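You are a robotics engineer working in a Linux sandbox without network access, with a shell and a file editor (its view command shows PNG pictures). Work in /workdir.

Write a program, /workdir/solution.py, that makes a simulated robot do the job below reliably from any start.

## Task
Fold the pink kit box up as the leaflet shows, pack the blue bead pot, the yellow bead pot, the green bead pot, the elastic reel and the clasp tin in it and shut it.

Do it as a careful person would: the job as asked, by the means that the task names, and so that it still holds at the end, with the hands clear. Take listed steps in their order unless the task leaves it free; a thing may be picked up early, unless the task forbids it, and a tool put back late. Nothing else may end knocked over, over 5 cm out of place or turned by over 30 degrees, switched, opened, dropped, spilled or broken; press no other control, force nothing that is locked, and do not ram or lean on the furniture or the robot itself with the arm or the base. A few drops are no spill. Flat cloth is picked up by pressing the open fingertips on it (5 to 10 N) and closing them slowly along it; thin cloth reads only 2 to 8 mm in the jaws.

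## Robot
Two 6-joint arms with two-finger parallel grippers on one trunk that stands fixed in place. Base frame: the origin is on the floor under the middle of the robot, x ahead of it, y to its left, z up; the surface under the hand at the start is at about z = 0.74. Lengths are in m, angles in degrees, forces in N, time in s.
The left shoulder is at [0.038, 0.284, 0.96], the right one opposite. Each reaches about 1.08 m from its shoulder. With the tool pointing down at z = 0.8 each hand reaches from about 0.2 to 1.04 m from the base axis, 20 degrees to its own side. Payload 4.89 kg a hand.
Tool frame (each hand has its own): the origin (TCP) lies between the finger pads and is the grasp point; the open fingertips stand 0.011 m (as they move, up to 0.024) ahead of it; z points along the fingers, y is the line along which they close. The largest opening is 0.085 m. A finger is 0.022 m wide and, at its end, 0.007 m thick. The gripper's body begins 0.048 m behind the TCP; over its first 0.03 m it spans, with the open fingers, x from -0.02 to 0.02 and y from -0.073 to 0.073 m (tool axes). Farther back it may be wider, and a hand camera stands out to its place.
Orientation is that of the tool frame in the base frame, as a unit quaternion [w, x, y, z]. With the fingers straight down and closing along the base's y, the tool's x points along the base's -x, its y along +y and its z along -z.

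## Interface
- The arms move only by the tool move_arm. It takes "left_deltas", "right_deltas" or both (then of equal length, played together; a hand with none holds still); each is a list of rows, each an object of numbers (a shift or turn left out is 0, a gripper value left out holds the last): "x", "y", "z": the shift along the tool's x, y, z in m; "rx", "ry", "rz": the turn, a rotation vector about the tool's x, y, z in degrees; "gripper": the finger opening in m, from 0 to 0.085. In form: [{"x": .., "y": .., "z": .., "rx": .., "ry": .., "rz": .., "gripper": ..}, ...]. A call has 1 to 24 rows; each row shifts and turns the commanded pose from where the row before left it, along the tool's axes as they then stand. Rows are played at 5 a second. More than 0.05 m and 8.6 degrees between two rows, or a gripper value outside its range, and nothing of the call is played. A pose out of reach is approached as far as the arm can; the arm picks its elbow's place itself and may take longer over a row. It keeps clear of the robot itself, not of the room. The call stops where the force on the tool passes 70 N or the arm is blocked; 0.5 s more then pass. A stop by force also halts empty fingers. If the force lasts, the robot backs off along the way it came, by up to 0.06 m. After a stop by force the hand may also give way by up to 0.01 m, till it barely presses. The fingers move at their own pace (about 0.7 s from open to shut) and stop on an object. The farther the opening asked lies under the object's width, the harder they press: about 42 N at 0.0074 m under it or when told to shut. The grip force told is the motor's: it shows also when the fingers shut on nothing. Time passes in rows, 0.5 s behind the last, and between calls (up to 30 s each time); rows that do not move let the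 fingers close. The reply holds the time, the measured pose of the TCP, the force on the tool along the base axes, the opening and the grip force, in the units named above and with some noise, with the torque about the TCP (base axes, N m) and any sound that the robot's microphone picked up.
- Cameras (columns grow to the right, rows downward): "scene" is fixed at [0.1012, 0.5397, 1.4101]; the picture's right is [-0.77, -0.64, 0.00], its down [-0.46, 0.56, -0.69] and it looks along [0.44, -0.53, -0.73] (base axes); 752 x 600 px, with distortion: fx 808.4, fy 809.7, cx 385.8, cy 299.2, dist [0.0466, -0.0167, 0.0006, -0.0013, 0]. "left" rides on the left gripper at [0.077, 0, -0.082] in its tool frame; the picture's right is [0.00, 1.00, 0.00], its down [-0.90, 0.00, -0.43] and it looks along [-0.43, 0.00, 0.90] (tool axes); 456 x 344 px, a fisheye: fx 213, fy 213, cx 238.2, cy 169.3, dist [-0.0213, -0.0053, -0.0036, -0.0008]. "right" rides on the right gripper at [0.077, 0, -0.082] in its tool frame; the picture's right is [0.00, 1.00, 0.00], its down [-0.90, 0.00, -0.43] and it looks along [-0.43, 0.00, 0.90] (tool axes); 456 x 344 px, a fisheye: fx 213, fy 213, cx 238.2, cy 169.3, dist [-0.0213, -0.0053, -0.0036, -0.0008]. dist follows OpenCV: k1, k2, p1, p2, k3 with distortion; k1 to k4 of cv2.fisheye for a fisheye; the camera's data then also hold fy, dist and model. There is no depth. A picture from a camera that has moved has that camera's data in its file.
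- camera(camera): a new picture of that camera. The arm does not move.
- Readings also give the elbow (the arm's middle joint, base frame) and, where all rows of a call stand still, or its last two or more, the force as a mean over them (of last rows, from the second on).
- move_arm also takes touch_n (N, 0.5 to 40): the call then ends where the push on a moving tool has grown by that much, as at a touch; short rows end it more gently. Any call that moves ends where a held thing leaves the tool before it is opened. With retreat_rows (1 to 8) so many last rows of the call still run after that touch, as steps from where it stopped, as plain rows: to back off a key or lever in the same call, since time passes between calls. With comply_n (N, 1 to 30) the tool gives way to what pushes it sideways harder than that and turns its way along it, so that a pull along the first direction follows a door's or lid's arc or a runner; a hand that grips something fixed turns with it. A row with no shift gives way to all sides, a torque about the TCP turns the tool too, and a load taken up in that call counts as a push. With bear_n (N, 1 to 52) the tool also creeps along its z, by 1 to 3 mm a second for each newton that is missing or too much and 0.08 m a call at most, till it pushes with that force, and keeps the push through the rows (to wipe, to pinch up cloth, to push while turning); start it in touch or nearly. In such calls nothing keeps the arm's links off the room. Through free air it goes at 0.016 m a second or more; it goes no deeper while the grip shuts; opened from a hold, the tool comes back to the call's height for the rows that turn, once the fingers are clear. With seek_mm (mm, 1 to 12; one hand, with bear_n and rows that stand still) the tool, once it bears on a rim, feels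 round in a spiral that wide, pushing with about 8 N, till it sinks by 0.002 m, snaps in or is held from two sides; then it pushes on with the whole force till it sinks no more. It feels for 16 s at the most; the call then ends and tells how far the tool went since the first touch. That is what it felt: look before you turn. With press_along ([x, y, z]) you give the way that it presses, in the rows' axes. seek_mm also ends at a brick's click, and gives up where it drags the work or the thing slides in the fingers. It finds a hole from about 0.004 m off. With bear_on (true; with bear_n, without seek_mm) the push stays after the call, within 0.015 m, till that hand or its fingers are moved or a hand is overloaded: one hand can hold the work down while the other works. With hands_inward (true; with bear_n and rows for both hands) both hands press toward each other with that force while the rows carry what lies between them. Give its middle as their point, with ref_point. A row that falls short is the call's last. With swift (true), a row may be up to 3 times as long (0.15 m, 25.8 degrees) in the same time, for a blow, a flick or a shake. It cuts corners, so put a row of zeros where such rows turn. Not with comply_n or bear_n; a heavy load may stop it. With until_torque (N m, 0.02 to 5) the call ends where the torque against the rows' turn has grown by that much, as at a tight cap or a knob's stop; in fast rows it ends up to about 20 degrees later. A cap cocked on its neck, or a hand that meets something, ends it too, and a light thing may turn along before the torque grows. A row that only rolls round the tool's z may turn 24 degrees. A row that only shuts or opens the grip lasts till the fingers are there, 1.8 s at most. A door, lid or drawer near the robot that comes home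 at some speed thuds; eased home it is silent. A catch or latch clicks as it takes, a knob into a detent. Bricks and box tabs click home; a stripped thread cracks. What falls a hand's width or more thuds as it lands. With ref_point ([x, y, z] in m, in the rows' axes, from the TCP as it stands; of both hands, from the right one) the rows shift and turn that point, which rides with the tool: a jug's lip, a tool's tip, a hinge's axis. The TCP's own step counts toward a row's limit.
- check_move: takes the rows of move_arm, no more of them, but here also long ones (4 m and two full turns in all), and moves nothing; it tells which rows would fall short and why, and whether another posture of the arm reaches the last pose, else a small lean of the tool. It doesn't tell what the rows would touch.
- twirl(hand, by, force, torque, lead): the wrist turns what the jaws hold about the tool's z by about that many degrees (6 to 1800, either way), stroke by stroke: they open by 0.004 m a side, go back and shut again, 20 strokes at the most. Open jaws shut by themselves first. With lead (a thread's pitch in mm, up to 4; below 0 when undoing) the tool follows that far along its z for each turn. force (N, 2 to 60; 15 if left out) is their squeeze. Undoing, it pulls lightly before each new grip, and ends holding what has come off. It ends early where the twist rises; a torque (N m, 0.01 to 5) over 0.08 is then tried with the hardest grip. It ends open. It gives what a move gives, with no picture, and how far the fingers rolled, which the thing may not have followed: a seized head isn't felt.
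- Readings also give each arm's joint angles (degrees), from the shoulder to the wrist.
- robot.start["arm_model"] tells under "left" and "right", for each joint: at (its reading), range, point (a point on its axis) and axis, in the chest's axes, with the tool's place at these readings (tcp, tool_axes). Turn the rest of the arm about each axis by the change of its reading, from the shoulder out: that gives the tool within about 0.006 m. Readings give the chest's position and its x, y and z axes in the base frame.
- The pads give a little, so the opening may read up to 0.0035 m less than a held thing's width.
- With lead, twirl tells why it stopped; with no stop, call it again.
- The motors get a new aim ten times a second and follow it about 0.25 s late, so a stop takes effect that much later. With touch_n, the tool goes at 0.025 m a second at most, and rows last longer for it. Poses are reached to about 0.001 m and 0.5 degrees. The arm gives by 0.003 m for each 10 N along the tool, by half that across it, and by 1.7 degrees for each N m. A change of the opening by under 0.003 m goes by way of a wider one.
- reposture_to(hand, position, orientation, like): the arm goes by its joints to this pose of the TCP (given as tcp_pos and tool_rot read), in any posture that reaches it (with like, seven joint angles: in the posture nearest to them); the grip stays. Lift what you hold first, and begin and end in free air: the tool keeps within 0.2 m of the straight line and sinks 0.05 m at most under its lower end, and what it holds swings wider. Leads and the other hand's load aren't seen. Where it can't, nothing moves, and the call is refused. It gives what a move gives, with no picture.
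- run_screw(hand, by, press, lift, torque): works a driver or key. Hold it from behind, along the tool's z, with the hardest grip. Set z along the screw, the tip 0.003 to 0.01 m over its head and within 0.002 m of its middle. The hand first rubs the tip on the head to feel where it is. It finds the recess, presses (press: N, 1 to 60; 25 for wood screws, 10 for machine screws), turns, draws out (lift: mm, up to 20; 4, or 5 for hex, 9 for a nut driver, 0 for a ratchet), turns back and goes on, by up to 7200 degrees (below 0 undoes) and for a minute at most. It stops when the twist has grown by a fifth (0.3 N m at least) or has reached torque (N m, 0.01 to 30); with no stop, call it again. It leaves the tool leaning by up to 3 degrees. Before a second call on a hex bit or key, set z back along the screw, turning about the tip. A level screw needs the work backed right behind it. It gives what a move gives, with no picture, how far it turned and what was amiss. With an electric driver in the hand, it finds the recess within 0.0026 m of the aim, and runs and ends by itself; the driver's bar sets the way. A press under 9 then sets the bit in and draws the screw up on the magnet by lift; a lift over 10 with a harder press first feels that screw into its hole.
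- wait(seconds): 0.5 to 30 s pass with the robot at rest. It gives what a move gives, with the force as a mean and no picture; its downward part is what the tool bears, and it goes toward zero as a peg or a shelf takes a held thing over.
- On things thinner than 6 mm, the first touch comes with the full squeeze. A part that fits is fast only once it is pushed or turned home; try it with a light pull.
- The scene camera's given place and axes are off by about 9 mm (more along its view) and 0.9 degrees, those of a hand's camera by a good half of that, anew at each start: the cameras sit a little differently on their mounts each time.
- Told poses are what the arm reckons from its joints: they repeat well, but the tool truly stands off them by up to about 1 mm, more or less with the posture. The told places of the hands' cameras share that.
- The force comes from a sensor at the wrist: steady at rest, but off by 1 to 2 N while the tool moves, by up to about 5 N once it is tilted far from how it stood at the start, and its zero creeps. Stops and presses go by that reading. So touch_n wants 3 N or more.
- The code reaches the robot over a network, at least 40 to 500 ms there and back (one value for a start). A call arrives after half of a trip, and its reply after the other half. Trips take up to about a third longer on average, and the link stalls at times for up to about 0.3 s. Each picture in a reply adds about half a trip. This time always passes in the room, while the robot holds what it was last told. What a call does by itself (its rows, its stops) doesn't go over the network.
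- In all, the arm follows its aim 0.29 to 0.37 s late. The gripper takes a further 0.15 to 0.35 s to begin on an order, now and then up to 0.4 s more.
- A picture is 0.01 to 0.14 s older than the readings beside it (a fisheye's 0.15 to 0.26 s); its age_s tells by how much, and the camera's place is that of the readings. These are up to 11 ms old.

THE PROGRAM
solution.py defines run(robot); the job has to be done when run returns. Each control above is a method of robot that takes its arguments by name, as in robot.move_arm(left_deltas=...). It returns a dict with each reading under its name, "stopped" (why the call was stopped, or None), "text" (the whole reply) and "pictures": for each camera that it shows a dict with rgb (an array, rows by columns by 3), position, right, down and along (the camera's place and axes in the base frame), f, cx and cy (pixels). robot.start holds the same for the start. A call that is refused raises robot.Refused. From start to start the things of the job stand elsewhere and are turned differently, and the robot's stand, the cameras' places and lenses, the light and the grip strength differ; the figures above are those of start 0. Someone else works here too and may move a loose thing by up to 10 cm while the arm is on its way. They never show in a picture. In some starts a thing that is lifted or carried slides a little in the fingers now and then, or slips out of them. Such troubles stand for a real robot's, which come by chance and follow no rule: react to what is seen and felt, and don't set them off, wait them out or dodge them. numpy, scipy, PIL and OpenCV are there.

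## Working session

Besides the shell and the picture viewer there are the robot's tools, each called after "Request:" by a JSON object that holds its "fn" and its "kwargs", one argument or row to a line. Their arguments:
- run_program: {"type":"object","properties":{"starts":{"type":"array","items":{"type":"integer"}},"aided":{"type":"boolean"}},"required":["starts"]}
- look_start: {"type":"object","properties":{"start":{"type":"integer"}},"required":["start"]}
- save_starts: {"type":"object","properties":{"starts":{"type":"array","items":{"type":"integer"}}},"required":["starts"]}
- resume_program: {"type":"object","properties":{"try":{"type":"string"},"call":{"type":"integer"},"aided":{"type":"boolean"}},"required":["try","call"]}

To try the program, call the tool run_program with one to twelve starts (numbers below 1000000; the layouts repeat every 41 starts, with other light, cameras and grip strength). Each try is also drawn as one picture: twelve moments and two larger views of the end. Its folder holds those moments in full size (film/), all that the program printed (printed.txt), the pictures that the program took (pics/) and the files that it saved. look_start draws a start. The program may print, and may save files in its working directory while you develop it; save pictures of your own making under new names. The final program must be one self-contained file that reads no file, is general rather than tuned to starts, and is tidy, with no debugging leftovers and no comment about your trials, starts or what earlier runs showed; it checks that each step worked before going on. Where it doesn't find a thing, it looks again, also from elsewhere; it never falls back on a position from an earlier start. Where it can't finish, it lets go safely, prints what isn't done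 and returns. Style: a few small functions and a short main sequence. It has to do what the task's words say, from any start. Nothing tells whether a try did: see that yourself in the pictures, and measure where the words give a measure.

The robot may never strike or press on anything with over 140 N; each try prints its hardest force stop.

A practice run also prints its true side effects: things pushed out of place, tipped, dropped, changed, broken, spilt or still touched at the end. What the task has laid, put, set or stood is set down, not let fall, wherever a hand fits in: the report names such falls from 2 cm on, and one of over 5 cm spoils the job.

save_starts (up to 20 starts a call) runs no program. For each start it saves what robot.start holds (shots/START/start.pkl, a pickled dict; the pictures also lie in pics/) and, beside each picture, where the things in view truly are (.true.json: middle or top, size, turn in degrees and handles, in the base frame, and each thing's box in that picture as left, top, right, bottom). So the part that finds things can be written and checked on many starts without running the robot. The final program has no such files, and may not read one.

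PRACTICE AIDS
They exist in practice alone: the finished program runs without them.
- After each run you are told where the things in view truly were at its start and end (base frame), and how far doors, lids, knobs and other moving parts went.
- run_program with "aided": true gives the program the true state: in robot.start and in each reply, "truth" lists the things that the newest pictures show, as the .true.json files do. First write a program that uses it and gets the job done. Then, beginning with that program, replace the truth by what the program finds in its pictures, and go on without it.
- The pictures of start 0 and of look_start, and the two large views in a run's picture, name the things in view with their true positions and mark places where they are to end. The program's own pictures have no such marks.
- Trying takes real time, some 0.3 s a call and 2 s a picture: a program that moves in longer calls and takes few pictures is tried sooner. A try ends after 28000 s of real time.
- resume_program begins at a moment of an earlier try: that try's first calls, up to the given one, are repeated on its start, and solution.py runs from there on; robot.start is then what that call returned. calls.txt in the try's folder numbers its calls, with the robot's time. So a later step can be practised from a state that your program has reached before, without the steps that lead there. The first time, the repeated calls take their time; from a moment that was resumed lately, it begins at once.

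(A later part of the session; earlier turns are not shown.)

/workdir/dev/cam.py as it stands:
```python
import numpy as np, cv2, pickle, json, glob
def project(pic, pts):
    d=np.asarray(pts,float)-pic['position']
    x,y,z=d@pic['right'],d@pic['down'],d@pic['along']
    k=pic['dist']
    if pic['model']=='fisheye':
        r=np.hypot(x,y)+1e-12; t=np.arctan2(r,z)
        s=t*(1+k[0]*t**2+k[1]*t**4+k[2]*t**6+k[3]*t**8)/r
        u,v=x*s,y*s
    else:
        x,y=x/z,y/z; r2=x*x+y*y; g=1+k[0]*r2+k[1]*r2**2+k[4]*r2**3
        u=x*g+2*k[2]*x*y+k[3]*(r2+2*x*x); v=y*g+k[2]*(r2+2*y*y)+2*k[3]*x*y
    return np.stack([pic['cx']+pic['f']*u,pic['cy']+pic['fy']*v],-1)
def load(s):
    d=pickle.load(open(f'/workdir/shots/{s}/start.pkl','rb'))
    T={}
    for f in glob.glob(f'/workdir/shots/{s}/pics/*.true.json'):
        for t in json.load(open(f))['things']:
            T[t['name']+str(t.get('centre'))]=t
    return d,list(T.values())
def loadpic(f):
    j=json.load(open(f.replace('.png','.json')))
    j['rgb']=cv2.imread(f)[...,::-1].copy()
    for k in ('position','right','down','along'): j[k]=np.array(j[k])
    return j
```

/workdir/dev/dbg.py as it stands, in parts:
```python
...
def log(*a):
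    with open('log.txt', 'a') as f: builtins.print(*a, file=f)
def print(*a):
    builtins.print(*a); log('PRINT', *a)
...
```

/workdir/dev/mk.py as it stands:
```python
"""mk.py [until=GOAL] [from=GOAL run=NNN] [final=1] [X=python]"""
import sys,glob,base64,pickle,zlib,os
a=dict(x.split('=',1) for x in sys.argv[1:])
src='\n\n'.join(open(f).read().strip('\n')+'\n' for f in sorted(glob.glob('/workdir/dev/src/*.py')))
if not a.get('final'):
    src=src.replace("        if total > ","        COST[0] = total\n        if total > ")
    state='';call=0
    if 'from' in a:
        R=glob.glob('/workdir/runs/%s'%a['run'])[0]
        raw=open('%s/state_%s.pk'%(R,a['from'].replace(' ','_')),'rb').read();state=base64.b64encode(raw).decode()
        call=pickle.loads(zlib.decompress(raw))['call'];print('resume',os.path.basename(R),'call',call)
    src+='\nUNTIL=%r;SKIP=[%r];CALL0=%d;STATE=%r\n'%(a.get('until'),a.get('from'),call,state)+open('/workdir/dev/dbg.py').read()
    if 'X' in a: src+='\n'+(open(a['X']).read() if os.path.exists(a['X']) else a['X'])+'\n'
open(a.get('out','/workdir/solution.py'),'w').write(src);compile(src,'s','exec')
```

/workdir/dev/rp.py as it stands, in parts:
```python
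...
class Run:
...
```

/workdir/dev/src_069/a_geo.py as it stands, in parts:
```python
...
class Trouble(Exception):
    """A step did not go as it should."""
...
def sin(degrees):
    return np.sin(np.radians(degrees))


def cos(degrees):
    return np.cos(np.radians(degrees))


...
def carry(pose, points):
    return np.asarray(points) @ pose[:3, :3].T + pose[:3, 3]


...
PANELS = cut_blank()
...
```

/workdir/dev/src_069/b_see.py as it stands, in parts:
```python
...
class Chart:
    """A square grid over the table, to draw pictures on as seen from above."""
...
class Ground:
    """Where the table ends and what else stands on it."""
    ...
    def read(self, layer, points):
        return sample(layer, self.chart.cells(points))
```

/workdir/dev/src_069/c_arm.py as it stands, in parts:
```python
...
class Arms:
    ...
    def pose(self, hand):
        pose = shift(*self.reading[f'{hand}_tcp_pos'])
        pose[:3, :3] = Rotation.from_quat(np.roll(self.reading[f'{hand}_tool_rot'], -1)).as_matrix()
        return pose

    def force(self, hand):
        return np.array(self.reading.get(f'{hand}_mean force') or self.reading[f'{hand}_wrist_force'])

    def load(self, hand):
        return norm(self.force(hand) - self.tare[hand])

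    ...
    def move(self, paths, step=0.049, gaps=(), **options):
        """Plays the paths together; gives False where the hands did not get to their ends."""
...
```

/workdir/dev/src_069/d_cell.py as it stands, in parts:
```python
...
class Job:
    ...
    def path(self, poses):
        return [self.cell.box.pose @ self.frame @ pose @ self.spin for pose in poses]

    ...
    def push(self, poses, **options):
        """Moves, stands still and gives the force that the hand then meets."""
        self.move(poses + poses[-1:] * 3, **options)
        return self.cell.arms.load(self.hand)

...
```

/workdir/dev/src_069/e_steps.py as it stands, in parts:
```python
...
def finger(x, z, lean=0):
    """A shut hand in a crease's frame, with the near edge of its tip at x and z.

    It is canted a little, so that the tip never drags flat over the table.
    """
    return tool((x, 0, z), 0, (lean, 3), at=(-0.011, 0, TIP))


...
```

```bash
cd /workdir && R=$(ls -d runs/*_start150* | tail -1); echo $R; cat $R/log.txt | cut -c1-250; cp dev/final_069.py solution.py
```

```text
runs/071_start150
== right side up  call 14 t 23 real 0
  14 choose right spin 0 at [7.6 2. ] | other tip [-3.1 -2.5  0.5] lean [-10. -17.] yaw -30 | cost 1.6 (0.6s)
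  17 look err[-0.4 -0.9 -0.7]
0 work [ 0.5  1.2 -0.6] hold [ 8.4 -2.8 36.1] 37 [array([ 0. ,  0.3, -0.2]), array([-0.9, -0.2, 11.6])] 0.0
1 work [ 3.8 -1.1  0.1] hold [ 7.4 -3.2 34.9] 36 [array([2. , 0.4, 0.2]), array([-0.9, -0.2, 11.6])] 0.0
2 work [10.8 -1.1  3.7] hold [ 7.5 -2.7 35.2] 36 [array([4.4, 0.4, 0.3]), array([-1. , -0.1, 11.6])] 0.0
3 work [17.3 -0.6  5.3] hold [ 6.6 -3.1 34.7] 35 [array([6.8, 0.4, 0.3]), array([-1. , -0.1, 11.6])] 0.0
4 work [24.8 -3.   6. ] hold [ 5.8 -2.6 34.6] 35 [array([9.1, 0.5, 0.4]), array([-1. , -0.1, 11.6])] 0.0
5 work [31.2 -2.3  7. ] hold [ 6.2 -2.3 34.3] 35 [array([11.5,  0.5,  0.5]), array([-1. , -0.1, 11.7])] 0.0
6 work [32.1 -2.1 -0.2] hold [ 6.1 -2.3 34.3] 35 [array([11.5,  0.5, -2.1]), array([-1. , -0.1, 11.6])] 0.0
7 work [31.4 -3.2 -6.2] hold [ 6.2 -2.5 34.4] 35 [array([11.6,  0.5, -4.6]), array([-1.1, -0.1, 11.6])] 0.0
8 work [ 31.8  -7.5 -14.6] hold [ 6.5 -2.3 34.5] 35 [array([11.8,  0.5, -7.2]), array([-1.1, -0.1, 11.6])] 0.0
  [30] ['fold_up', 'pry_up'] stopped in row 1 (left hand): the force on the tool passed its limit at 70 N (the readings are from after the stop); the commanded pose is now the measured one
PRINT right side up: stopped in row 1 (left hand): the force on the tool passed its limit at 70 N (the readings are from after the stop); the commanded pose is now the measured one
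  34 look err[ 0.2 -0.9 -0.1] moved[-10.1  -8.5   0.6]
  34 choose right spin 0 at [7.6 0. ] | other tip [-3.1 -2.5  0.6] lean [-14. -26.] yaw -30 | cost 1.4 (0.5s)
  37 look err[ 0.1 -0.8 -0.2]
0 work [2.5 1.1 3.5] hold [ 8.7 -3.1 37.4] 39 [array([ 1.6, -1.3,  1.4]), array([ 0. , -0. , 10.7])] 0.0
1 work [2.1 0.8 2.7] hold [ 8.4 -2.7 37.3] 38 [array([ 0.9, -0.4,  1.4]), array([ 0. , -0. , 10.7])] 0.0
2 work [1.8 0.4 2.7] hold [ 8.2 -3.2 37.3] 38 [array([ 1.4, -0.2,  1.6]), array([-0.1, -0. , 10.7])] 0.0
3 work [6.1 0.9 3.6] hold [ 7.7 -3.1 37.2] 38 [array([ 3.3, -0.2,  1.5]), array([-0.1, -0. , 10.7])] 0.0
4 work [12.9 -0.   5. ] hold [ 5.8 -2.6 36.6] 37 [array([ 5.1, -0.1,  1.5]), array([-0.7,  0.3, 10.9])] 0.0
5 work [16.4  1.2  5.7] hold [ 1.7 -2.3 35.5] 36 [array([6.1, 0.3, 1.8]), array([-2. ,  0.2, 10.7])] 0.0
6 work [14.   0.8  0.4] hold [ 0.1 -1.7 35.3] 35 [array([ 5.6,  0.6, -0.9]), array([-2.5,  0.2, 10.7])] 0.0
7 work [13.8  2.1 -0.2] hold [-0.  -1.9 34.9] 35 [array([ 5.6,  0.2, -1.5]), array([-2.3,  0.3, 10.8])] 0.0
8 work [12.7  2.1 -1.3] hold [-0.9 -1.3 35.4] 35 [array([ 5.7,  0.3, -1.5]), array([-2.4,  0.3, 10.8])] 0.0
9 work [13.1 -0.2 -2. ] hold [-1.2 -1.3 34.8] 35 [array([ 5.6,  0.7, -1.4]), array([-2.6,  0.4, 10.8])] 0.0
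10 work [12.   1.8 -2. ] hold [-1.3 -1.8 34.7] 35 [array([ 5.8,  0.8, -1.8]), array([-2.7,  0.4, 10.8])] 0.0
11 work [12.4  2.2 -2.4] hold [-1.7 -1.7 35. ] 35 [array([ 5.7,  1. , -1.6]), array([-2.8,  0.4, 10.8])] 0.0
12 work [13.3  1.4 -1.5] hold [-1.8 -1.7 34.9] 35 [array([ 5.8,  0.8, -1.5]), array([-3.2,  0.5, 10.9])] 0.0
13 work [13.9  1.6 -0.4] hold [-2.5 -1.7 34.3] 34 [array([ 5.3,  0.8, -0.7]), array([-3.3,  0.5, 10.9])] 0.0
14 work [14.9  1.7  1.4] hold [-2.4 -1.  34.1] 34 [array([ 5.5,  0.7, -0.9]), array([-3.4,  0.5, 10.9])] 0.0
15 work [14.5  2.3  1.5] hold [-2.8 -1.2 33.9] 34 [array([ 5.6,  0.8, -0.4]), array([-3.5,  0.5, 10.9])] 0.0
16 work [14.6  2.5  2.3] hold [-3.1 -1.1 33.8] 34 [array([5.3, 0.7, 0.3]), array([-3.5,  0.5, 11. ])] 0.0
17 work [14.6  3.1  3.5] hold [-3.4 -1.3 33.6] 34 [array([5.3, 0.8, 0.5]), array([-3.6,  0.5, 11. ])] 0.0
end real 66 23:37:16
```

```bash
cd /workdir && cat > /tmp/t.py <<'E'
exec(open('/workdir/dev/rp.py').read())
import os
def ground(st):
    g=Ground.__new__(Ground);g.__dict__.update(st['ground']);g.chart=Chart.__new__(Chart);g.chart.__dict__.update(st['chart']);return g
nxt={'right side':'left side up','left side':'right back ear in','inner wall':'inner wall rolled over','right wing':'left wing in','left wing':'flap in','flap':'back wall creased'}
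for R in sorted(glob.glob('/workdir/runs/06[0-8]_*'))+['/workdir/runs/070_start150']:
    n=os.path.basename(R)
    try: r=Run(n)
    except Exception: continue
    out=[]
    for name,goal in nxt.items():
        if n.startswith('070'): goal='right side up'
        if goal not in r.states: continue
        st=r.states[goal];g=ground(st);P=PANELS[name]
        v=g.read(g.inland,[[carry(st['box'][0]@P.crease,X*P.reach)]])[0,0]*1e3
        out.append('%s %4.0f%s'%(name,v,'*' if abs(v)<15 else ' '))
    if len(out)>3: print(n.ljust(13),*out)
E
python3 /tmp/t.py
cat > dev/x_pry.py <<'E'
def pry_up(job, reach):
    arms=job.cell.arms
    outside = finger(reach + 0.011, 0.003)
    job.move([finger(reach+0.006,-0.002)]*3); z0=-0.002+(arms.pose(job.hand)-arms.aim[job.hand])[2,3]
    log('CONTACT',job.hand,'%.1f'%(z0*1e3),arms.force(job.hand)); job.move([outside])
    stand = [finger((reach - 0.007) * cos(a), reach * (sin(a) - 0.23)) for a in range(15, 61, 5)]
    for up in (2.0,1.5,1.0,0.5,-1):
        bite,z=0.009,z0+up/1e3
        loosen = [finger(reach * cos(a) - bite, reach * sin(a) + z) for a in range(0, 37, 3)]
        job.move([finger(reach + 0.004, z), *loosen], step=0.003); f=arms.load(job.hand)
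        job.move([finger(reach + 0.009, 0.4 * reach), outside, outside], step=0.008)
        p=job.push([finger(reach + 0.002, 0.001)] + stand + [finger(-0.008, 0.72 * reach)], step=0.005)
        log('  TRY',up,'%.1f %.1f'%(f,p))
        if p > 1.8: return
        job.move([finger(reach + 0.011, 0.8 * reach), outside, outside], step=0.008)
    raise Trouble('the card does not come up')
E
python3 dev/mk.py until="right back ear in" X=dev/x_pry.py
```

```text
061_start1    right side   52  left side  304  inner wall  175  right wing   77  left wing  140  flap   47 
061_start11   right side   39  left side  201  inner wall  260  right wing  -36  left wing   65  flap   -9*
061_start12   right side   32  left side  282  inner wall  175  right wing   32  left wing  129  flap   35 
061_start13   right side   44  left side  290  inner wall  208  right wing   45  left wing   89  flap   27 
061_start17   right side   31  left side  281  inner wall  134  right wing   73  left wing  100  flap  -20 
061_start18   right side   48  left side  297  inner wall  150  right wing   61  left wing  178  flap   86 
061_start22   right side   67  left side  267  inner wall  175  right wing   87  left wing   79  flap  -23 
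061_start23   right side   35  left side  278  inner wall  105  right wing  103  left wing  192  flap   60 
061_start6    right side   -4* left side  207  inner wall  187  right wing  -24  left wing  160  flap  -13*
061_start9    right side   40  left side  268  inner wall  205  right wing    8* left wing   67  flap  -23 
062_start19   right side   51  left side  282  inner wall  104  right wing  -20  left wing   78  flap  -64 
062_start25   right side   20  left side  266  inner wall  103  right wing   10* left wing   57  flap  -71 
062_start26   right side   18  left side  255  inner wall  128  right wing   25  left wing  114  flap   66 
062_start27   right side   18  left side  270  inner wall  150  right wing   49  left wing   90  flap  -16 
062_start29   right side   42  left side  294  inner wall  170  right wing   19  left wing   87  flap  -12*
062_start30   right side   59  left side  306  inner wall  221  right wing   35  left wing  128  flap   40 
062_start31   right side   25  left side  269  inner wall  199  right wing  -14* left wing  120  flap   37 
062_start33   right side   25  left side  278  inner wall  141  right wing   26  left wing  129  flap   34 
062_start34   right side   52  left side  271  inner wall  165  right wing   49  left wing   42  flap  -59 
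062_start35   right side   50  left side  301  inner wall  178  right wing   61  left wing   92  flap   14*
062_start36   right side   16  left side  258  inner wall   99  right wing   -4* left wing   45  flap  -75 
062_start38   right side   33  left side  246  inner wall  198  right wing   54  left wing  160  flap   42 
063_start41   right side   84  left side  288  inner wall  288  right wing    9* left wing  165  flap  119 
063_start43   right side   55  left side  294  inner wall  247  right wing   68  left wing  154  flap   42 
063_start44   right side   68  left side  230  inner wall  228  right wing   45  left wing   19  flap   -5*
063_start45   right side   10* left side  227  inner wall  186  right wing  -42  left wing  102  flap   53 
063_start48   right side   45  left side  294  inner wall  206  right wing   25  left wing  145  flap   60 
063_start49   right side   11* left side  262  inner wall  109  right wing   29  left wing  121  flap   44 
063_start51   right side    2* left side  236  inner wall  144  right wing  -39  left wing  126  flap   40 
063_start55   right side   21  left side  247  inner wall  215  right wing  -34  left wing  119  flap   45 
063_start56   right side   25  left side  270  inner wall  126  right wing   68  left wing  122  flap  -10*
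063_start57   right side   37  left side  272  inner wall  162  right wing   13* left wing  137  flap   43 
063_start64   right side   37  left side  270  inner wall   95  right wing   97  left wing  186  flap   57 
063_start78   right side  211  left side   31  inner wall   52  right wing  319  left wing  101  flap  100 
064_start39   right side   -7* left side  233  inner wall  184  right wing  -47  left wing  100  flap   58 
064_start42   right side   51  left side  304  inner wall  180  right wing   67  left wing  142  flap   46 
064_start46   right side   44  left side  269  inner wall  161  right wing   71  left wing   80  flap  -14*
064_start61   right side   50  left side  218  inner wall  224  right wing  -22  left wing  175  flap   55 
064_start62   right side   65  left side  301  inner wall  258  right wing   21  left wing  186  flap   94 
064_start65   right side  -27  left side  184  inner wall   67  right wing   11* left wing   38  flap  -77 
064_start69   right side    8* left side  256  inner wall  162  right wing   26  left wing   94  flap   12*
064_start73   right side   55  left side  261  inner wall  182  right wing   59  left wing   66  flap  -49 
068_start47   right side   -6* left side  212  inner wall  169  right wing  -43  left wing  139  flap   32 
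068_start50   right side  529  left side  386  inner wall  526  right wing  442  left wing  366  flap  334 
068_start52   right side   35  left side  203  inner wall  256  right wing  -41  left wing   75  flap  -10*
068_start53   right side   34  left side  285  inner wall  179  right wing   31  left wing  125  flap   31 
068_start54   right side   44  left side  291  inner wall  206  right wing   49  left wing   60  flap   99 
068_start58   right side   34  left side  285  inner wall  137  right wing   74  left wing  105  flap  -15 
068_start59   right side   47  left side  296  inner wall  148  right wing   59  left wing  173  flap  108 
068_start63   right side   63  left side  267  inner wall  176  right wing   84  left wing   75  flap  -28 
068_start82   right side   83  left side  289  inner wall  288  right wing    4* left wing  162  flap  122 
068_start85   right side   65  left side  227  inner wall  226  right wing   42  left wing   19  flap  -14*
068_start86   right side    8* left side  241  inner wall  196  right wing  -39  left wing  106  flap   58 
068_start97   right side   25  left side  270  inner wall   36  right wing   67  left wing  141  flap   10*
070_start150  right side    8* left side  262  inner wall  148  right wing   12* left wing   68  flap  -36 
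```

Request:
{"fn": "run_program", "kwargs": {
  "starts": [106,119,155,133],
  "aided": true
}}

```text
start 106: the program ran to its end; ended at 181 s after 64 calls; force stops 0; side effects: none; picture: runs/072_start106/film.png
truly, at the start (base frame, m): pink kit box middle [0.723, 0.017, 0.741], turned 142.0 degrees; bead pot middle [0.955, 0.126, 0.748], turned -141.0 degrees; pink kit box inside top [0.722, 0.016, 0.743], turned 142.0 degrees; bead pot middle [0.96, -0.017, 0.748], turned 66.0 degrees; bead pot middle [0.878, -0.056, 0.748], turned -97.0 degrees; elastic reel middle [0.836, -0.129, 0.748], turned -118.0 degrees; clasp tin middle [0.786, -0.219, 0.748], turned -24.0 degrees; pink kit box lid flap middle [0.534, -0.223, 0.741], turned to -0.0 degrees (shut 90.0, open 0.0); pink kit box left lid wing middle [0.663, -0.206, 0.741], turned to 0.0 degrees (shut 90.0, open 0.0); pink kit box lid middle [0.594, -0.147, 0.741], turned to 0.0 degrees (shut 90.0, open 0.0); pink kit box right lid wing middle [0.52, -0.093, 0.741], turned to 0.0 degrees (shut 90.0, open 0.0); pink kit box left back ear middle [0.737, -0.129, 0.741], turned to 0.0 degrees (shut 90.0, open 0.0); pink kit box back wall middle [0.657, -0.067, 0.741], turned to -0.0 degrees (shut 90.0, open 0.0); pink kit box right front ear middle [0.709, 0.164, 0.741], turned to -0.0 degrees (shut 90.0, open 0.0); pink kit box right back ear middle [0.577, -0.004, 0.741], turned to 0.0 degrees (shut 90.0, open 0.0); pink kit box right side middle [0.643, 0.08, 0.741], turned to -0.0 degrees (shut 90.0, open 0.0)
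truly, at the end (base frame, m): pink kit box middle [0.584, -0.017, 0.742], turned 144.0 degrees; bead pot middle [0.955, 0.126, 0.748], turned -141.0 degrees; pink kit box inside top [0.583, -0.018, 0.743], turned 144.0 degrees; bead pot middle [0.96, -0.017, 0.748], turned 66.0 degrees; bead pot middle [0.878, -0.056, 0.748], turned -97.0 degrees; elastic reel middle [0.836, -0.129, 0.748], turned -118.0 degrees; clasp tin middle [0.786, -0.219, 0.748], turned -24.0 degrees; pink kit box left side middle [0.647, -0.062, 0.767], turned to 88.1 degrees (shut 90.0, open 0.0); pink kit box right side middle [0.521, 0.029, 0.767], turned to 86.9 degrees (shut 90.0, open 0.0); pink kit box right front ear middle [0.579, 0.119, 0.766], turned to -13.2 degrees (shut 90.0, open 0.0); pink kit box left back ear middle [0.591, -0.152, 0.766], turned to -15.7 degrees (shut 90.0, open 0.0); pink kit box front wall middle [0.647, 0.07, 0.742], turned to 0.0 degrees (shut 90.0, open 0.0); pink kit box wall top middle [0.664, 0.092, 0.742], turned to 0.0 degrees (shut 90.0, open 0.0); pink kit box left front ear middle [0.716, 0.019, 0.766], turned to -15.7 degrees (shut 90.0, open 0.0); pink kit box right back ear middle [0.454, -0.052, 0.766], turned to -13.1 degrees (shut 90.0, open 0.0); pink kit box inner wall middle [0.68, 0.115, 0.742], turned to 0.0 degrees (shut 90.0, open 0.0)
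truly, parts that move: pink kit box lid flap turns from 90 (shut) to 0 (open) degrees: -0 at the start, -0 to -0 on the way, -0 at the end; pink kit box left lid wing turns from 90 (shut) to 0 (open) degrees: 0 at the start, 0 to 0.1 on the way, 0.1 at the end; pink kit box lid turns from 90 (shut) to 0 (open) degrees: 0 at the start, -0.2 to 0 on the way, -0.2 at the end; pink kit box right lid wing turns from 90 (shut) to 0 (open) degrees: 0 at the start, 0 to 0.1 on the way, 0.1 at the end; pink kit box left back ear turns from 90 (shut) to 0 (open) degrees: 0 at the start, -32.5 to 0.2 on the way, -15.7 at the end; pink kit box back wall turns from 90 (shut) to 0 (open) degrees: -0 at the start, -0 to 0.2 on the way, 0.2 at the end; pink kit box right front ear turns from 90 (shut) to 0 (open) degrees: -0 at the start, -27.9 to -0 on the way, -13.2 at the end; pink kit box right back ear turns from 90 (shut) to 0 (open) degrees: 0 at the start, -27.9 to 0.2 on the way, -13.1 at the end

start 119: the program ran to its end; ended at 136 s after 56 calls; force stops 0; side effects: none; picture: runs/072_start119/film.png
truly, at the start (base frame, m): pink kit box middle [0.501, -0.122, 0.741], turned -11.0 degrees; bead pot middle [0.661, 0.161, 0.748], turned -144.0 degrees; pink kit box inside top [0.502, -0.12, 0.743], turned -11.0 degrees; bead pot middle [0.693, -0.056, 0.748], turned -82.0 degrees; bead pot middle [0.655, 0.009, 0.748], turned -157.0 degrees; elastic reel middle [0.612, 0.24, 0.748], turned 8.0 degrees; clasp tin middle [0.683, -0.16, 0.748], turned 101.0 degrees; pink kit box right front ear middle [0.581, -0.246, 0.741], turned to -0.0 degrees (shut 90.0, open 0.0); pink kit box lid flap middle [0.558, 0.178, 0.741], turned to 0.0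 degrees (shut 90.0, open 0.0); pink kit box right side middle [0.601, -0.141, 0.741], turned to -0.0 degrees (shut 90.0, open 0.0); leaflet middle [0.84, -0.049, 0.873], turned -86.0 degrees; pink kit box right lid wing middle [0.63, 0.069, 0.741], turned to 0.0 degrees (shut 90.0, open 0.0); orange t-shirt middle [0.537, 0.424, 0.77], its own corners (two of the hem, then the upper outer ends) [[0.555, 0.416, 0.745], [0.521, 0.475, 0.745], [0.499, 0.511, 0.749], [0.603, 0.351, 0.745]], the middle of its top edge [0.537, 0.539, 0.745], 24% lying open; pink kit box lid middle [0.54, 0.083, 0.741], turned to 0.0 degrees (shut 90.0, open 0.0); pink kit box front wall middle [0.482, -0.227, 0.741], turned to -0.0 degrees (shut 90.0, open 0.0); pink kit box wall top middle [0.476, -0.255, 0.741], turned to -0.0 degrees (shut 90.0, open 0.0)
truly, at the end (base frame, m): pink kit box middle [0.44, -0.079, 0.741], turned -11.0 degrees; bead pot middle [0.661, 0.161, 0.748], turned -144.0 degrees; pink kit box inside top [0.441, -0.078, 0.743], turned -11.0 degrees; bead pot middle [0.693, -0.056, 0.748], turned -82.0 degrees; bead pot middle [0.655, 0.009, 0.748], turned -157.0 degrees; elastic reel middle [0.612, 0.24, 0.748], turned 8.0 degrees; clasp tin middle [0.683, -0.16, 0.748], turned 101.0 degrees; pink kit box right side middle [0.517, -0.094, 0.767], turned to 87.1 degrees (shut 90.0, open 0.0); pink kit box left side middle [0.364, -0.065, 0.767], turned to 87.0 degrees (shut 90.0, open 0.0); pink kit box right back ear middle [0.542, 0.009, 0.766], turned to -13.0 degrees (shut 90.0, open 0.0); pink kit box back wall middle [0.46, 0.025, 0.742], turned to 0.0 degrees (shut 90.0, open 0.0); pink kit box left front ear middle [0.337, -0.169, 0.766], turned to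 -12.9 degrees (shut 90.0, open 0.0); pink kit box left back ear middle [0.377, 0.04, 0.766], turned to -12.9 degrees (shut 90.0, open 0.0); pink kit box right front ear middle [0.503, -0.2, 0.766], turned to -13.0 degrees (shut 90.0, open 0.0); pink kit box front wall middle [0.42, -0.184, 0.742], turned to 0.0 degrees (shut 90.0, open 0.0); pink kit box lid middle [0.479, 0.125, 0.742], turned to -0.0 degrees (shut 90.0, open 0.0)
truly, parts that move: pink kit box right front ear turns from 90 (shut) to 0 (open) degrees: -0 at the start, -27.9 to -0 on the way, -13 at the end; pink kit box lid flap turns from 90 (shut) to 0 (open) degrees: 0 at the start, 0 to 0 on the way, 0 at the end; pink kit box right side turns from 90 (shut) to 0 (open) degrees: -0 at the start, -0 to 146.3 on the way, 87.1 at the end; pink kit box right lid wing turns from 90 (shut) to 0 (open) degrees: 0 at the start, 0 to 0 on the way, 0 at the end; pink kit box lid turns from 90 (shut) to 0 (open) degrees: 0 at the start, -0.3 to 0 on the way, -0 at the end; pink kit box front wall turns from 90 (shut) to 0 (open) degrees: -0 at the start, -0 to -0 on the way, 0 at the end; pink kit box wall top turns from 90 (shut) to 0 (open) degrees: -0 at the start, -0 to -0 on the way, -0 at the end; pink kit box inner wall turns from 90 (shut) to 0 (open) degrees: -0 at the start, -0 to -0 on the way, -0 at the end

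start 155: the program ran to its end; ended at 134 s after 56 calls; force stops 0; side effects: none; picture: runs/072_start155/film.png
truly, at the start (base frame, m): pink kit box middle [0.425, 0.013, 0.741], turned -179.0 degrees; bead pot middle [0.56, 0.255, 0.748], turned 164.0 degrees; pink kit box inside top [0.425, 0.011, 0.743], turned -179.0 degrees; bead pot middle [0.601, 0.151, 0.748], turned -125.0 degrees; bead pot middle [0.597, 0.046, 0.748], turned 159.0 degrees; elastic reel middle [0.632, -0.039, 0.748], turned -80.0 degrees; clasp tin middle [0.632, -0.172, 0.748], turned 91.0 degrees; orange t-shirt middle [0.487, 0.474, 0.77], its own corners (two of the hem, then the upper outer ends) [[0.505, 0.466, 0.745], [0.471, 0.525, 0.745], [0.449, 0.561, 0.749], [0.553, 0.401, 0.745]], the middle of its top edge [0.487, 0.589, 0.745], 24% lying open; grey basket middle [0.48, 0.49, 0.76], turned -90.0 degrees; pink kit box left lid wing middle [0.519, -0.197, 0.741], turned to 0.0 degrees (shut 90.0, open 0.0); pink kit box lid flap middle [0.429, -0.292, 0.741], turned to -0.0 degrees (shut 90.0, open 0.0); pink kit box lid middle [0.427, -0.195, 0.741], turned to -0.0 degrees (shut 90.0, open 0.0); pink kit box left back ear middle [0.528, -0.092, 0.741], turned to 0.0 degrees (shut 90.0, open 0.0); leaflet middle [0.785, 0.071, 0.873], turned -89.0 degrees; pink kit box back wall middle [0.426, -0.094, 0.741], turned to -0.0 degrees (shut 90.0, open 0.0); pink kit box left front ear middle [0.525, 0.122, 0.741], turned to -0.0 degrees (shut 90.0, open 0.0)
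truly, at the end (base frame, m): pink kit box middle [0.413, -0.003, 0.741], turned -178.0 degrees; bead pot middle [0.56, 0.255, 0.748], turned 164.0 degrees; pink kit box inside top [0.413, -0.005, 0.743], turned -178.0 degrees; bead pot middle [0.601, 0.151, 0.748], turned -125.0 degrees; bead pot middle [0.597, 0.046, 0.748], turned 159.0 degrees; elastic reel middle [0.632, -0.039, 0.748], turned -80.0 degrees; clasp tin middle [0.632, -0.172, 0.748], turned 91.0 degrees; pink kit box right side middle [0.336, -0.006, 0.767], turned to 87.2 degrees (shut 90.0, open 0.0); pink kit box left side middle [0.491, 0.0, 0.767], turned to 87.5 degrees (shut 90.0, open 0.0); pink kit box right front ear middle [0.326, 0.101, 0.766], turned to -13.1 degrees (shut 90.0, open 0.0); pink kit box front wall middle [0.41, 0.104, 0.742], turned to 0.1 degrees (shut 90.0, open 0.0); pink kit box left back ear middle [0.501, -0.106, 0.766], turned to -13.2 degrees (shut 90.0, open 0.0); pink kit box wall top middle [0.409, 0.132, 0.742], turned to 0.0 degrees (shut 90.0, open 0.0); pink kit box left front ear middle [0.494, 0.106, 0.766], turned to -13.3 degrees (shut 90.0, open 0.0); pink kit box inner wall middle [0.408, 0.16, 0.742], turned to 0.0 degrees (shut 90.0, open 0.0); pink kit box right back ear middle [0.333, -0.111, 0.766], turned to -13.1 degrees (shut 90.0, open 0.0)
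truly, parts that move: pink kit box left lid wing turns from 90 (shut) to 0 (open) degrees: 0 at the start, 0 to 0 on the way, 0 at the end; pink kit box lid flap turns from 90 (shut) to 0 (open) degrees: -0 at the start, -0 to -0 on the way, -0 at the end; pink kit box lid turns from 90 (shut) to 0 (open) degrees: -0 at the start, -0 to -0 on the way, -0 at the end; pink kit box left back ear turns from 90 (shut) to 0 (open) degrees: 0 at the start, -27.9 to 0.1 on the way, -13.2 at the end; pink kit box back wall turns from 90 (shut) to 0 (open) degrees: -0 at the start, -0 to 0.2 on the way, 0.2 at the end; pink kit box left front ear turns from 90 (shut) to 0 (open) degrees: -0 at the start, -27.9 to -0 on the way, -13.3 at the end; pink kit box inner wall turns from 90 (shut) to 0 (open) degrees: -0 at the start, -0 to -0 on the way, 0 at the end; pink kit box wall top turns from 90 (shut) to 0 (open) degrees: -0 at the start, -0 to -0 on the way, 0 at the end

start 133: the program ran to its end; ended at 145 s after 56 calls; force stops 0; side effects: none; picture: runs/072_start133/film.png
truly, at the start (base frame, m): pink kit box middle [0.663, 0.104, 0.741], turned 123.0 degrees; bead pot middle [0.88, 0.057, 0.748], turned 4.0 degrees; pink kit box inside top [0.662, 0.103, 0.743], turned 123.0 degrees; bead pot middle [0.82, -0.005, 0.748], turned -123.0 degrees; bead pot middle [0.758, -0.056, 0.748], turned -155.0 degrees; elastic reel middle [0.68, -0.093, 0.748], turned -152.0 degrees; clasp tin middle [0.614, -0.156, 0.748], turned 179.0 degrees; pink kit box right side middle [0.608, 0.189, 0.741], turned to -0.0 degrees (shut 90.0, open 0.0); pink kit box right back ear middle [0.519, 0.13, 0.741], turned to 0.0 degrees (shut 90.0, open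 0.0); pink kit box right front ear middle [0.698, 0.248, 0.741], turned to -0.0 degrees (shut 90.0, open 0.0); pink kit box back wall middle [0.574, 0.045, 0.741], turned to -0.0 degrees (shut 90.0, open 0.0); pink kit box right lid wing middle [0.437, 0.064, 0.741], turned to 0.0 degrees (shut 90.0, open 0.0); pink kit box front wall middle [0.753, 0.162, 0.741], turned to -0.0 degrees (shut 90.0, open 0.0); pink kit box left lid wing middle [0.537, -0.089, 0.741], turned to 0.0 degrees (shut 90.0, open 0.0); pink kit box wall top middle [0.776, 0.178, 0.741], turned to -0.0 degrees (shut 90.0, open 0.0); leaflet middle [0.855, -0.231, 0.873], turned -127.0 degrees
truly, at the end (base frame, m): pink kit box middle [0.624, 0.12, 0.741], turned 124.0 degrees; bead pot middle [0.88, 0.057, 0.748], turned 4.0 degrees; pink kit box inside top [0.622, 0.119, 0.743], turned 124.0 degrees; bead pot middle [0.82, -0.005, 0.748], turned -123.0 degrees; bead pot middle [0.758, -0.056, 0.748], turned -155.0 degrees; elastic reel middle [0.68, -0.093, 0.748], turned -152.0 degrees; clasp tin middle [0.614, -0.156, 0.748], turned 179.0 degrees; pink kit box right side middle [0.58, 0.184, 0.767], turned to 87.3 degrees (shut 90.0, open 0.0); pink kit box left side middle [0.668, 0.056, 0.767], turned to 87.5 degrees (shut 90.0, open 0.0); pink kit box right front ear middle [0.664, 0.249, 0.766], turned to -13.2 degrees (shut 90.0, open 0.0); pink kit box left back ear middle [0.584, -0.009, 0.766], turned to -13.3 degrees (shut 90.0, open 0.0); pink kit box front wall middle [0.712, 0.18, 0.742], turned to 0.0 degrees (shut 90.0, open 0.0); pink kit box wall top middle [0.735, 0.196, 0.742], turned to 0.0 degrees (shut 90.0, open 0.0); pink kit box left front ear middle [0.759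, 0.11, 0.766], turned to -13.3 degrees (shut 90.0, open 0.0); pink kit box right back ear middle [0.489, 0.129, 0.766], turned to -13.2 degrees (shut 90.0, open 0.0); pink kit box inner wall middle [0.758, 0.212, 0.742], turned to 0.0 degrees (shut 90.0, open 0.0)
truly, parts that move: pink kit box right side turns from 90 (shut) to 0 (open) degrees: -0 at the start, -0 to 146.5 on the way, 87.3 at the end; pink kit box right back ear turns from 90 (shut) to 0 (open) degrees: 0 at the start, -27.9 to 0.1 on the way, -13.2 at the end; pink kit box right front ear turns from 90 (shut) to 0 (open) degrees: -0 at the start, -27.9 to -0 on the way, -13.2 at the end; pink kit box back wall turns from 90 (shut) to 0 (open) degrees: -0 at the start, -0 to 0.1 on the way, 0.1 at the end; pink kit box right lid wing turns from 90 (shut) to 0 (open) degrees: 0 at the start, 0 to 0 on the way, 0 at the end; pink kit box front wall turns from 90 (shut) to 0 (open) degrees: -0 at the start, -0 to -0 on the way, 0 at the end; pink kit box left lid wing turns from 90 (shut) to 0 (open) degrees: 0 at the start, 0 to 0.1 on the way, 0.1 at the end; pink kit box wall top turns from 90 (shut) to 0 (open) degrees: -0 at the start, -0 to -0 on the way, 0 at the end
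```

```bash
cd /workdir && cp dev/final_069.py solution.py; grep -h "CONTACT\|TRY\|PRINT" runs/072_*/log.txt
```

```text
CONTACT left -1.5 [-0.3 -0.5  1.1]
  TRY 2.0 11.5 4.9
CONTACT right 0.8 [ 1.9 -2.2  4.1]
  TRY 2.0 12.1 5.5
CONTACT left 0.7 [ 2.2 -0.7  3.7]
  TRY 2.0 0.2 31.2
CONTACT right 0.6 [-2.3 -0.3  6.2]
  TRY 2.0 1.0 39.7
CONTACT left -2.6 [-0.1  0.4  0.3]
  TRY 2.0 10.5 5.0
CONTACT right 0.3 [ 1.2 -1.8  3.4]
  TRY 2.0 11.9 4.9
CONTACT right 0.6 [-3.4 -0.7  6.5]
  TRY 2.0 0.6 38.3
CONTACT right 0.6 [ 2.1 -0.4  3.7]
  TRY 2.0 0.5 33.9
```

```bash
cd /workdir && cat > dev/x_pry.py <<'E'
def pry_up(job, reach):
    arms=job.cell.arms
    outside = finger(reach + 0.011, 0.003)
    log('CONTACT',job.hand,job.cell.touched)
    stand = [finger((reach - 0.007) * cos(a), reach * (sin(a) - 0.23)) for a in range(15, 61, 5)]
    for up in (2.2,1.8,1.4,1.0,0):
        bite,z=0.009,up/1e3
        loosen = [finger(reach * cos(a) - bite, reach * sin(a) + z) for a in range(0, 37, 3)]
        job.move([finger(reach + 0.004, z), *loosen], step=0.003); f=arms.load(job.hand)
        job.move([finger(reach + 0.009, 0.4 * reach), outside, outside], step=0.008)
        log('  TRY',up,'%.1f'%f)
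        if f<4: continue
        p=job.push([finger(reach + 0.002, 0.001)] + stand + [finger(-0.008, 0.72 * reach)], step=0.005)
        log('  TRY push %.1f'%p)
        if p > 1.8: return
        job.move([finger(reach + 0.011, 0.8 * reach), outside, outside], step=0.008)
    raise Trouble('the card does not come up')
E
python3 dev/mk.py until="back wall creased" X=dev/x_pry.py
```

```text
(no output)
```

Request:
{"fn": "run_program", "kwargs": {
  "starts": [150,119,133],
  "aided": true
}}

```text
start 150: the program ran to its end; ended at 471 s after 170 calls; force stops 0; side effects: none; picture: runs/073_start150/film.png
truly, at the start (base frame, m): pink kit box middle [0.37, 0.03, 0.741], turned 178.0 degrees; bead pot middle [0.61, 0.217, 0.748], turned -71.0 degrees; pink kit box inside top [0.37, 0.028, 0.743], turned 178.0 degrees; bead pot middle [0.629, 0.288, 0.748], turned -15.0 degrees; bead pot middle [0.605, 0.049, 0.748], turned 178.0 degrees; elastic reel middle [0.599, 0.114, 0.748], turned 28.0 degrees; clasp tin middle [0.571, -0.09, 0.748], turned 111.0 degrees; orange t-shirt middle [0.487, 0.474, 0.77], its own corners (two of the hem, then the upper outer ends) [[0.505, 0.466, 0.745], [0.471, 0.525, 0.745], [0.449, 0.561, 0.749], [0.553, 0.401, 0.745]], the middle of its top edge [0.487, 0.589, 0.745], 24% lying open; grey basket middle [0.48, 0.49, 0.76], turned -90.0 degrees; leaflet middle [0.78, 0.02, 0.873], turned -99.0 degrees; pink kit box left lid wing middle [0.452, -0.185, 0.741], turned to 0.0 degrees (shut 90.0, open 0.0); pink kit box left back ear middle [0.467, -0.081, 0.741], turned to 0.0 degrees (shut 90.0, open 0.0); pink kit box left side middle [0.472, 0.026, 0.741], turned to -0.0 degrees (shut 90.0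, open 0.0); pink kit box lid middle [0.361, -0.178, 0.741], turned to 0.0 degrees (shut 90.0, open 0.0); pink kit box lid flap middle [0.357, -0.275, 0.741], turned to -0.0 degrees (shut 90.0, open 0.0); pink kit box back wall middle [0.365, -0.077, 0.741], turned to -0.0 degrees (shut 90.0, open 0.0)
truly, at the end (base frame, m): pink kit box middle [0.399, 0.05, 0.742], turned 180.0 degrees; bead pot middle [0.61, 0.217, 0.748], turned -71.0 degrees; pink kit box inside top [0.399, 0.049, 0.743], turned 180.0 degrees; bead pot middle [0.629, 0.288, 0.748], turned -15.0 degrees; bead pot middle [0.605, 0.049, 0.748], turned 178.0 degrees; elastic reel middle [0.599, 0.114, 0.748], turned 28.0 degrees; clasp tin middle [0.571, -0.09, 0.748], turned 111.0 degrees; pink kit box lid flap middle [0.398, -0.24, 0.761], turned to 74.9 degrees (shut 90.0, open 0.0); pink kit box lid middle [0.398, -0.158, 0.741], turned to 0.1 degrees (shut 90.0, open 0.0); pink kit box right lid wing middle [0.327, -0.161, 0.761], turned to 90.8 degrees (shut 90.0, open 0.0); pink kit box left lid wing middle [0.469, -0.161, 0.761], turned to 93.7 degrees (shut 90.0, open 0.0); pink kit box back wall middle [0.399, -0.056, 0.742], turned to -0.1 degrees (shut 90.0, open 0.0); pink kit box right back ear middle [0.35, -0.028, 0.767], turned to 88.5 degrees (shut 90.0, open 0.0); pink kit box left back ear middle [0.447, -0.029, 0.767], turned to 88.4 degrees (shut 90.0, open 0.0); pink kit box right side middle [0.322, 0.05, 0.767], turned to 90.0 degrees (shut 90.0, open 0.0); pink kit box left side middle [0.475, 0.05, 0.767], turned to 90.1 degrees (shut 90.0, open 0.0)
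truly, parts that move: pink kit box left lid wing turns from 90 (shut) to 0 (open) degrees: 0 at the start, 0 to 156.3 on the way, 93.7 at the end; pink kit box left back ear turns from 90 (shut) to 0 (open) degrees: 0 at the start, -43.3 to 169 on the way, 88.4 at the end; pink kit box left side turns from 90 (shut) to 0 (open) degrees: -0 at the start, -0 to 150.4 on the way, 90.1 at the end; pink kit box lid turns from 90 (shut) to 0 (open) degrees: 0 at the start, -0.2 to 0.1 on the way, 0.1 at the end; pink kit box lid flap turns from 90 (shut) to 0 (open) degrees: -0 at the start, -0 to 144.1 on the way, 74.9 at the end; pink kit box back wall turns from 90 (shut) to 0 (open) degrees: -0 at the start, -0.1 to 0.4 on the way, -0.1 at the end; pink kit box inner wall turns from 90 (shut) to 0 (open) degrees: 0 at the start, 0 to 100.2 on the way, 98.2 at the end; pink kit box wall top turns from 90 (shut) to 0 (open) degrees: -0 at the start, -0 to 97.2 on the way, 80.8 at the end

start 119: the program ran to its end; ended at 465 s after 181 calls; force stops 0; side effects: none; picture: runs/073_start119/film.png
truly, at the start (base frame, m): pink kit box middle [0.501, -0.122, 0.741], turned -11.0 degrees; bead pot middle [0.661, 0.161, 0.748], turned -144.0 degrees; pink kit box inside top [0.502, -0.12, 0.743], turned -11.0 degrees; bead pot middle [0.693, -0.056, 0.748], turned -82.0 degrees; bead pot middle [0.655, 0.009, 0.748], turned -157.0 degrees; elastic reel middle [0.612, 0.24, 0.748], turned 8.0 degrees; clasp tin middle [0.683, -0.16, 0.748], turned 101.0 degrees; pink kit box right front ear middle [0.581, -0.246, 0.741], turned to -0.0 degrees (shut 90.0, open 0.0); pink kit box lid flap middle [0.558, 0.178, 0.741], turned to 0.0 degrees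 (shut 90.0, open 0.0); pink kit box right side middle [0.601, -0.141, 0.741], turned to -0.0 degrees (shut 90.0, open 0.0); leaflet middle [0.84, -0.049, 0.873], turned -86.0 degrees; pink kit box right lid wing middle [0.63, 0.069, 0.741], turned to 0.0 degrees (shut 90.0, open 0.0); orange t-shirt middle [0.537, 0.424, 0.77], its own corners (two of the hem, then the upper outer ends) [[0.555, 0.416, 0.745], [0.521, 0.475, 0.745], [0.499, 0.511, 0.749], [0.603, 0.351, 0.745]], the middle of its top edge [0.537, 0.539, 0.745], 24% lying open; pink kit box lid middle [0.54, 0.083, 0.741], turned to 0.0 degrees (shut 90.0, open 0.0); pink kit box front wall middle [0.482, -0.227, 0.741], turned to -0.0 degrees (shut 90.0, open 0.0); pink kit box wall top middle [0.476, -0.255, 0.741], turned to -0.0 degrees (shut 90.0, open 0.0)
truly, at the end (base frame, m): pink kit box middle [0.405, -0.101, 0.742], turned 3.0 degrees; bead pot middle [0.661, 0.161, 0.748], turned -144.0 degrees; pink kit box inside top [0.405, -0.1, 0.743], turned 3.0 degrees; bead pot middle [0.693, -0.056, 0.748], turned -82.0 degrees; bead pot middle [0.655, 0.009, 0.748], turned -157.0 degrees; elastic reel middle [0.612, 0.24, 0.748], turned 8.0 degrees; clasp tin middle [0.683, -0.16, 0.748], turned 101.0 degrees; pink kit box lid flap middle [0.389, 0.189, 0.761], turned to 72.1 degrees (shut 90.0, open 0.0); pink kit box lid middle [0.393, 0.107, 0.741], turned to 0.1 degrees (shut 90.0, open 0.0); pink kit box left lid wing middle [0.321, 0.106, 0.761], turned to 90.6 degrees (shut 90.0, open 0.0); pink kit box right lid wing middle [0.464, 0.114, 0.761], turned to 92.9 degrees (shut 90.0, open 0.0); pink kit box back wall middle [0.399, 0.005, 0.742], turned to -0.1 degrees (shut 90.0,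 open 0.0); pink kit box left back ear middle [0.352, -0.025, 0.767], turned to 87.3 degrees (shut 90.0, open 0.0); pink kit box right back ear middle [0.449, -0.019, 0.767], turned to 87.3 degrees (shut 90.0, open 0.0); pink kit box left side middle [0.328, -0.106, 0.767], turned to 89.8 degrees (shut 90.0, open 0.0); pink kit box right side middle [0.481, -0.097, 0.767], turned to 89.8 degrees (shut 90.0, open 0.0)
truly, parts that move: pink kit box right front ear turns from 90 (shut) to 0 (open) degrees: -0 at the start, -27.9 to 167.3 on the way, 89.6 at the end; pink kit box lid flap turns from 90 (shut) to 0 (open) degrees: 0 at the start, 0 to 140.5 on the way, 72.1 at the end; pink kit box right side turns from 90 (shut) to 0 (open) degrees: -0 at the start, -0 to 146.5 on the way, 89.8 at the end; pink kit box right lid wing turns from 90 (shut) to 0 (open) degrees: 0 at the start, 0 to 155.3 on the way, 92.9 at the end; pink kit box lid turns from 90 (shut) to 0 (open) degrees: 0 at the start, -0.2 to 0.2 on the way, 0.1 at the end; pink kit box front wall turns from 90 (shut) to 0 (open) degrees: -0 at the start, -0.1 to 90.5 on the way, 89.5 at the end; pink kit box wall top turns from 90 (shut) to 0 (open) degrees: -0 at the start, -0 to 97.4 on the way, 81.3 at the end; pink kit box inner wall turns from 90 (shut) to 0 (open) degrees: -0 at the start, -0 to 99.5 on the way, 97.8 at the end

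start 133: the program ran to its end; ended at 517 s after 191 calls; force stops 0; side effects: none; picture: runs/073_start133/film.png
truly, at the start (base frame, m): pink kit box middle [0.663, 0.104, 0.741], turned 123.0 degrees; bead pot middle [0.88, 0.057, 0.748], turned 4.0 degrees; pink kit box inside top [0.662, 0.103, 0.743], turned 123.0 degrees; bead pot middle [0.82, -0.005, 0.748], turned -123.0 degrees; bead pot middle [0.758, -0.056, 0.748], turned -155.0 degrees; elastic reel middle [0.68, -0.093, 0.748], turned -152.0 degrees; clasp tin middle [0.614, -0.156, 0.748], turned 179.0 degrees; pink kit box right side middle [0.608, 0.189, 0.741], turned to -0.0 degrees (shut 90.0, open 0.0); pink kit box right back ear middle [0.519, 0.13, 0.741], turned to 0.0 degrees (shut 90.0, open 0.0); pink kit box right front ear middle [0.698, 0.248, 0.741], turned to -0.0 degrees (shut 90.0, open 0.0); pink kit box back wall middle [0.574, 0.045, 0.741], turned to -0.0 degrees (shut 90.0, open 0.0); pink kit box right lid wing middle [0.437, 0.064, 0.741], turned to 0.0 degrees (shut 90.0, open 0.0); pink kit box front wall middle [0.753, 0.162, 0.741], turned to -0.0 degrees (shut 90.0, open 0.0); pink kit box left lid wing middle [0.537, -0.089, 0.741], turned to 0.0 degrees (shut 90.0, open 0.0); pink kit box wall top middle [0.776, 0.178, 0.741], turned to -0.0 degrees (shut 90.0, open 0.0); leaflet middle [0.855, -0.231, 0.873], turned -127.0 degrees
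truly, at the end (base frame, m): pink kit box middle [0.605, 0.11, 0.742], turned 126.0 degrees; bead pot middle [0.88, 0.057, 0.748], turned 4.0 degrees; pink kit box inside top [0.604, 0.109, 0.743], turned 126.0 degrees; bead pot middle [0.82, -0.005, 0.748], turned -123.0 degrees; bead pot middle [0.758, -0.056, 0.748], turned -155.0 degrees; elastic reel middle [0.68, -0.093, 0.748], turned -152.0 degrees; clasp tin middle [0.614, -0.156, 0.748], turned 179.0 degrees; pink kit box lid flap middle [0.37, -0.061, 0.761], turned to 71.6 degrees (shut 90.0, open 0.0); pink kit box right lid wing middle [0.392, 0.043, 0.761], turned to 91.1 degrees (shut 90.0, open 0.0); pink kit box lid middle [0.437, -0.013, 0.741], turned to 0.0 degrees (shut 90.0, open 0.0); pink kit box left lid wing middle [0.477, -0.073, 0.761], turned to 89.1 degrees (shut 90.0, open 0.0); pink kit box back wall middle [0.519, 0.047, 0.742], turned to -0.0 degrees (shut 90.0, open 0.0); pink kit box right back ear middle [0.512, 0.104, 0.768], turned to 88.2 degrees (shut 90.0, open 0.0); pink kit box left back ear middle [0.57, 0.023, 0.767], turned to 87.0 degrees (shut 90.0, open 0.0); pink kit box right side middle [0.559, 0.173, 0.767], turned to 87.8 degrees (shut 90.0, open 0.0); pink kit box left side middle [0.651, 0.048, 0.767], turned to 88.0 degrees (shut 90.0, open 0.0)
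truly, parts that move: pink kit box right side turns from 90 (shut) to 0 (open) degrees: -0 at the start, -0 to 146.4 on the way, 87.8 at the end; pink kit box right back ear turns from 90 (shut) to 0 (open) degrees: 0 at the start, -27.9 to 169.5 on the way, 88.2 at the end; pink kit box right front ear turns from 90 (shut) to 0 (open) degrees: -0 at the start, -27.9 to 172 on the way, 89.6 at the end; pink kit box back wall turns from 90 (shut) to 0 (open) degrees: -0 at the start, -0.1 to 0.4 on the way, -0 at the end; pink kit box right lid wing turns from 90 (shut) to 0 (open) degrees: 0 at the start, 0 to 152.3 on the way, 91.1 at the end; pink kit box front wall turns from 90 (shut) to 0 (open) degrees: -0 at the start, -0.1 to 90.5 on the way, 89.7 at the end; pink kit box left lid wing turns from 90 (shut) to 0 (open) degrees: 0 at the start, 0 to 149.1 on the way, 89.1 at the end; pink kit box wall top turns from 90 (shut) to 0 (open) degrees: -0 at the start, -0 to 97.1 on the way, 69.8 at the end
```

```bash
cd /workdir && cp dev/final_069.py solution.py; grep -h "CONTACT\|TRY\|PRINT" runs/073_*/log.txt | tr -d '\n' | sed 's/CONTACT/\n/g'
```

```text
 left ['right side']  TRY 2.2 10.7  TRY push 4.7
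 right ['left side']  TRY 2.2 13.2  TRY push 5.7
 right ['right wing']  TRY 2.2 13.2  TRY push 5.1
 right ['left wing']  TRY 2.2 11.7  TRY push 6.4
 left ['flap']  TRY 2.2 0.9  TRY 1.8 0.7  TRY 1.4 12.9  TRY push 3.4
 left ['right side']  TRY 2.2 0.6  TRY 1.8 8.9  TRY push 5.2
 right ['left side']  TRY 2.2 14.3  TRY push 4.9
 left ['right wing']  TRY 2.2 11.8  TRY push 5.9
 left ['left wing']  TRY 2.2 1.0  TRY 1.8 7.9  TRY push 5.8
 right ['flap']  TRY 2.2 0.6  TRY 1.8 12.1  TRY push 4.6
 right ['right side']  TRY 2.2 14.1  TRY push 5.7
 left ['left side']  TRY 2.2 14.3  TRY push 4.5
 right ['right wing']  TRY 2.2 13.1  TRY push 6.2
 left ['left wing']  TRY 2.2 15.6  TRY push 5.8
 right ['flap']  TRY 2.2 15.7  TRY push 3.8
```

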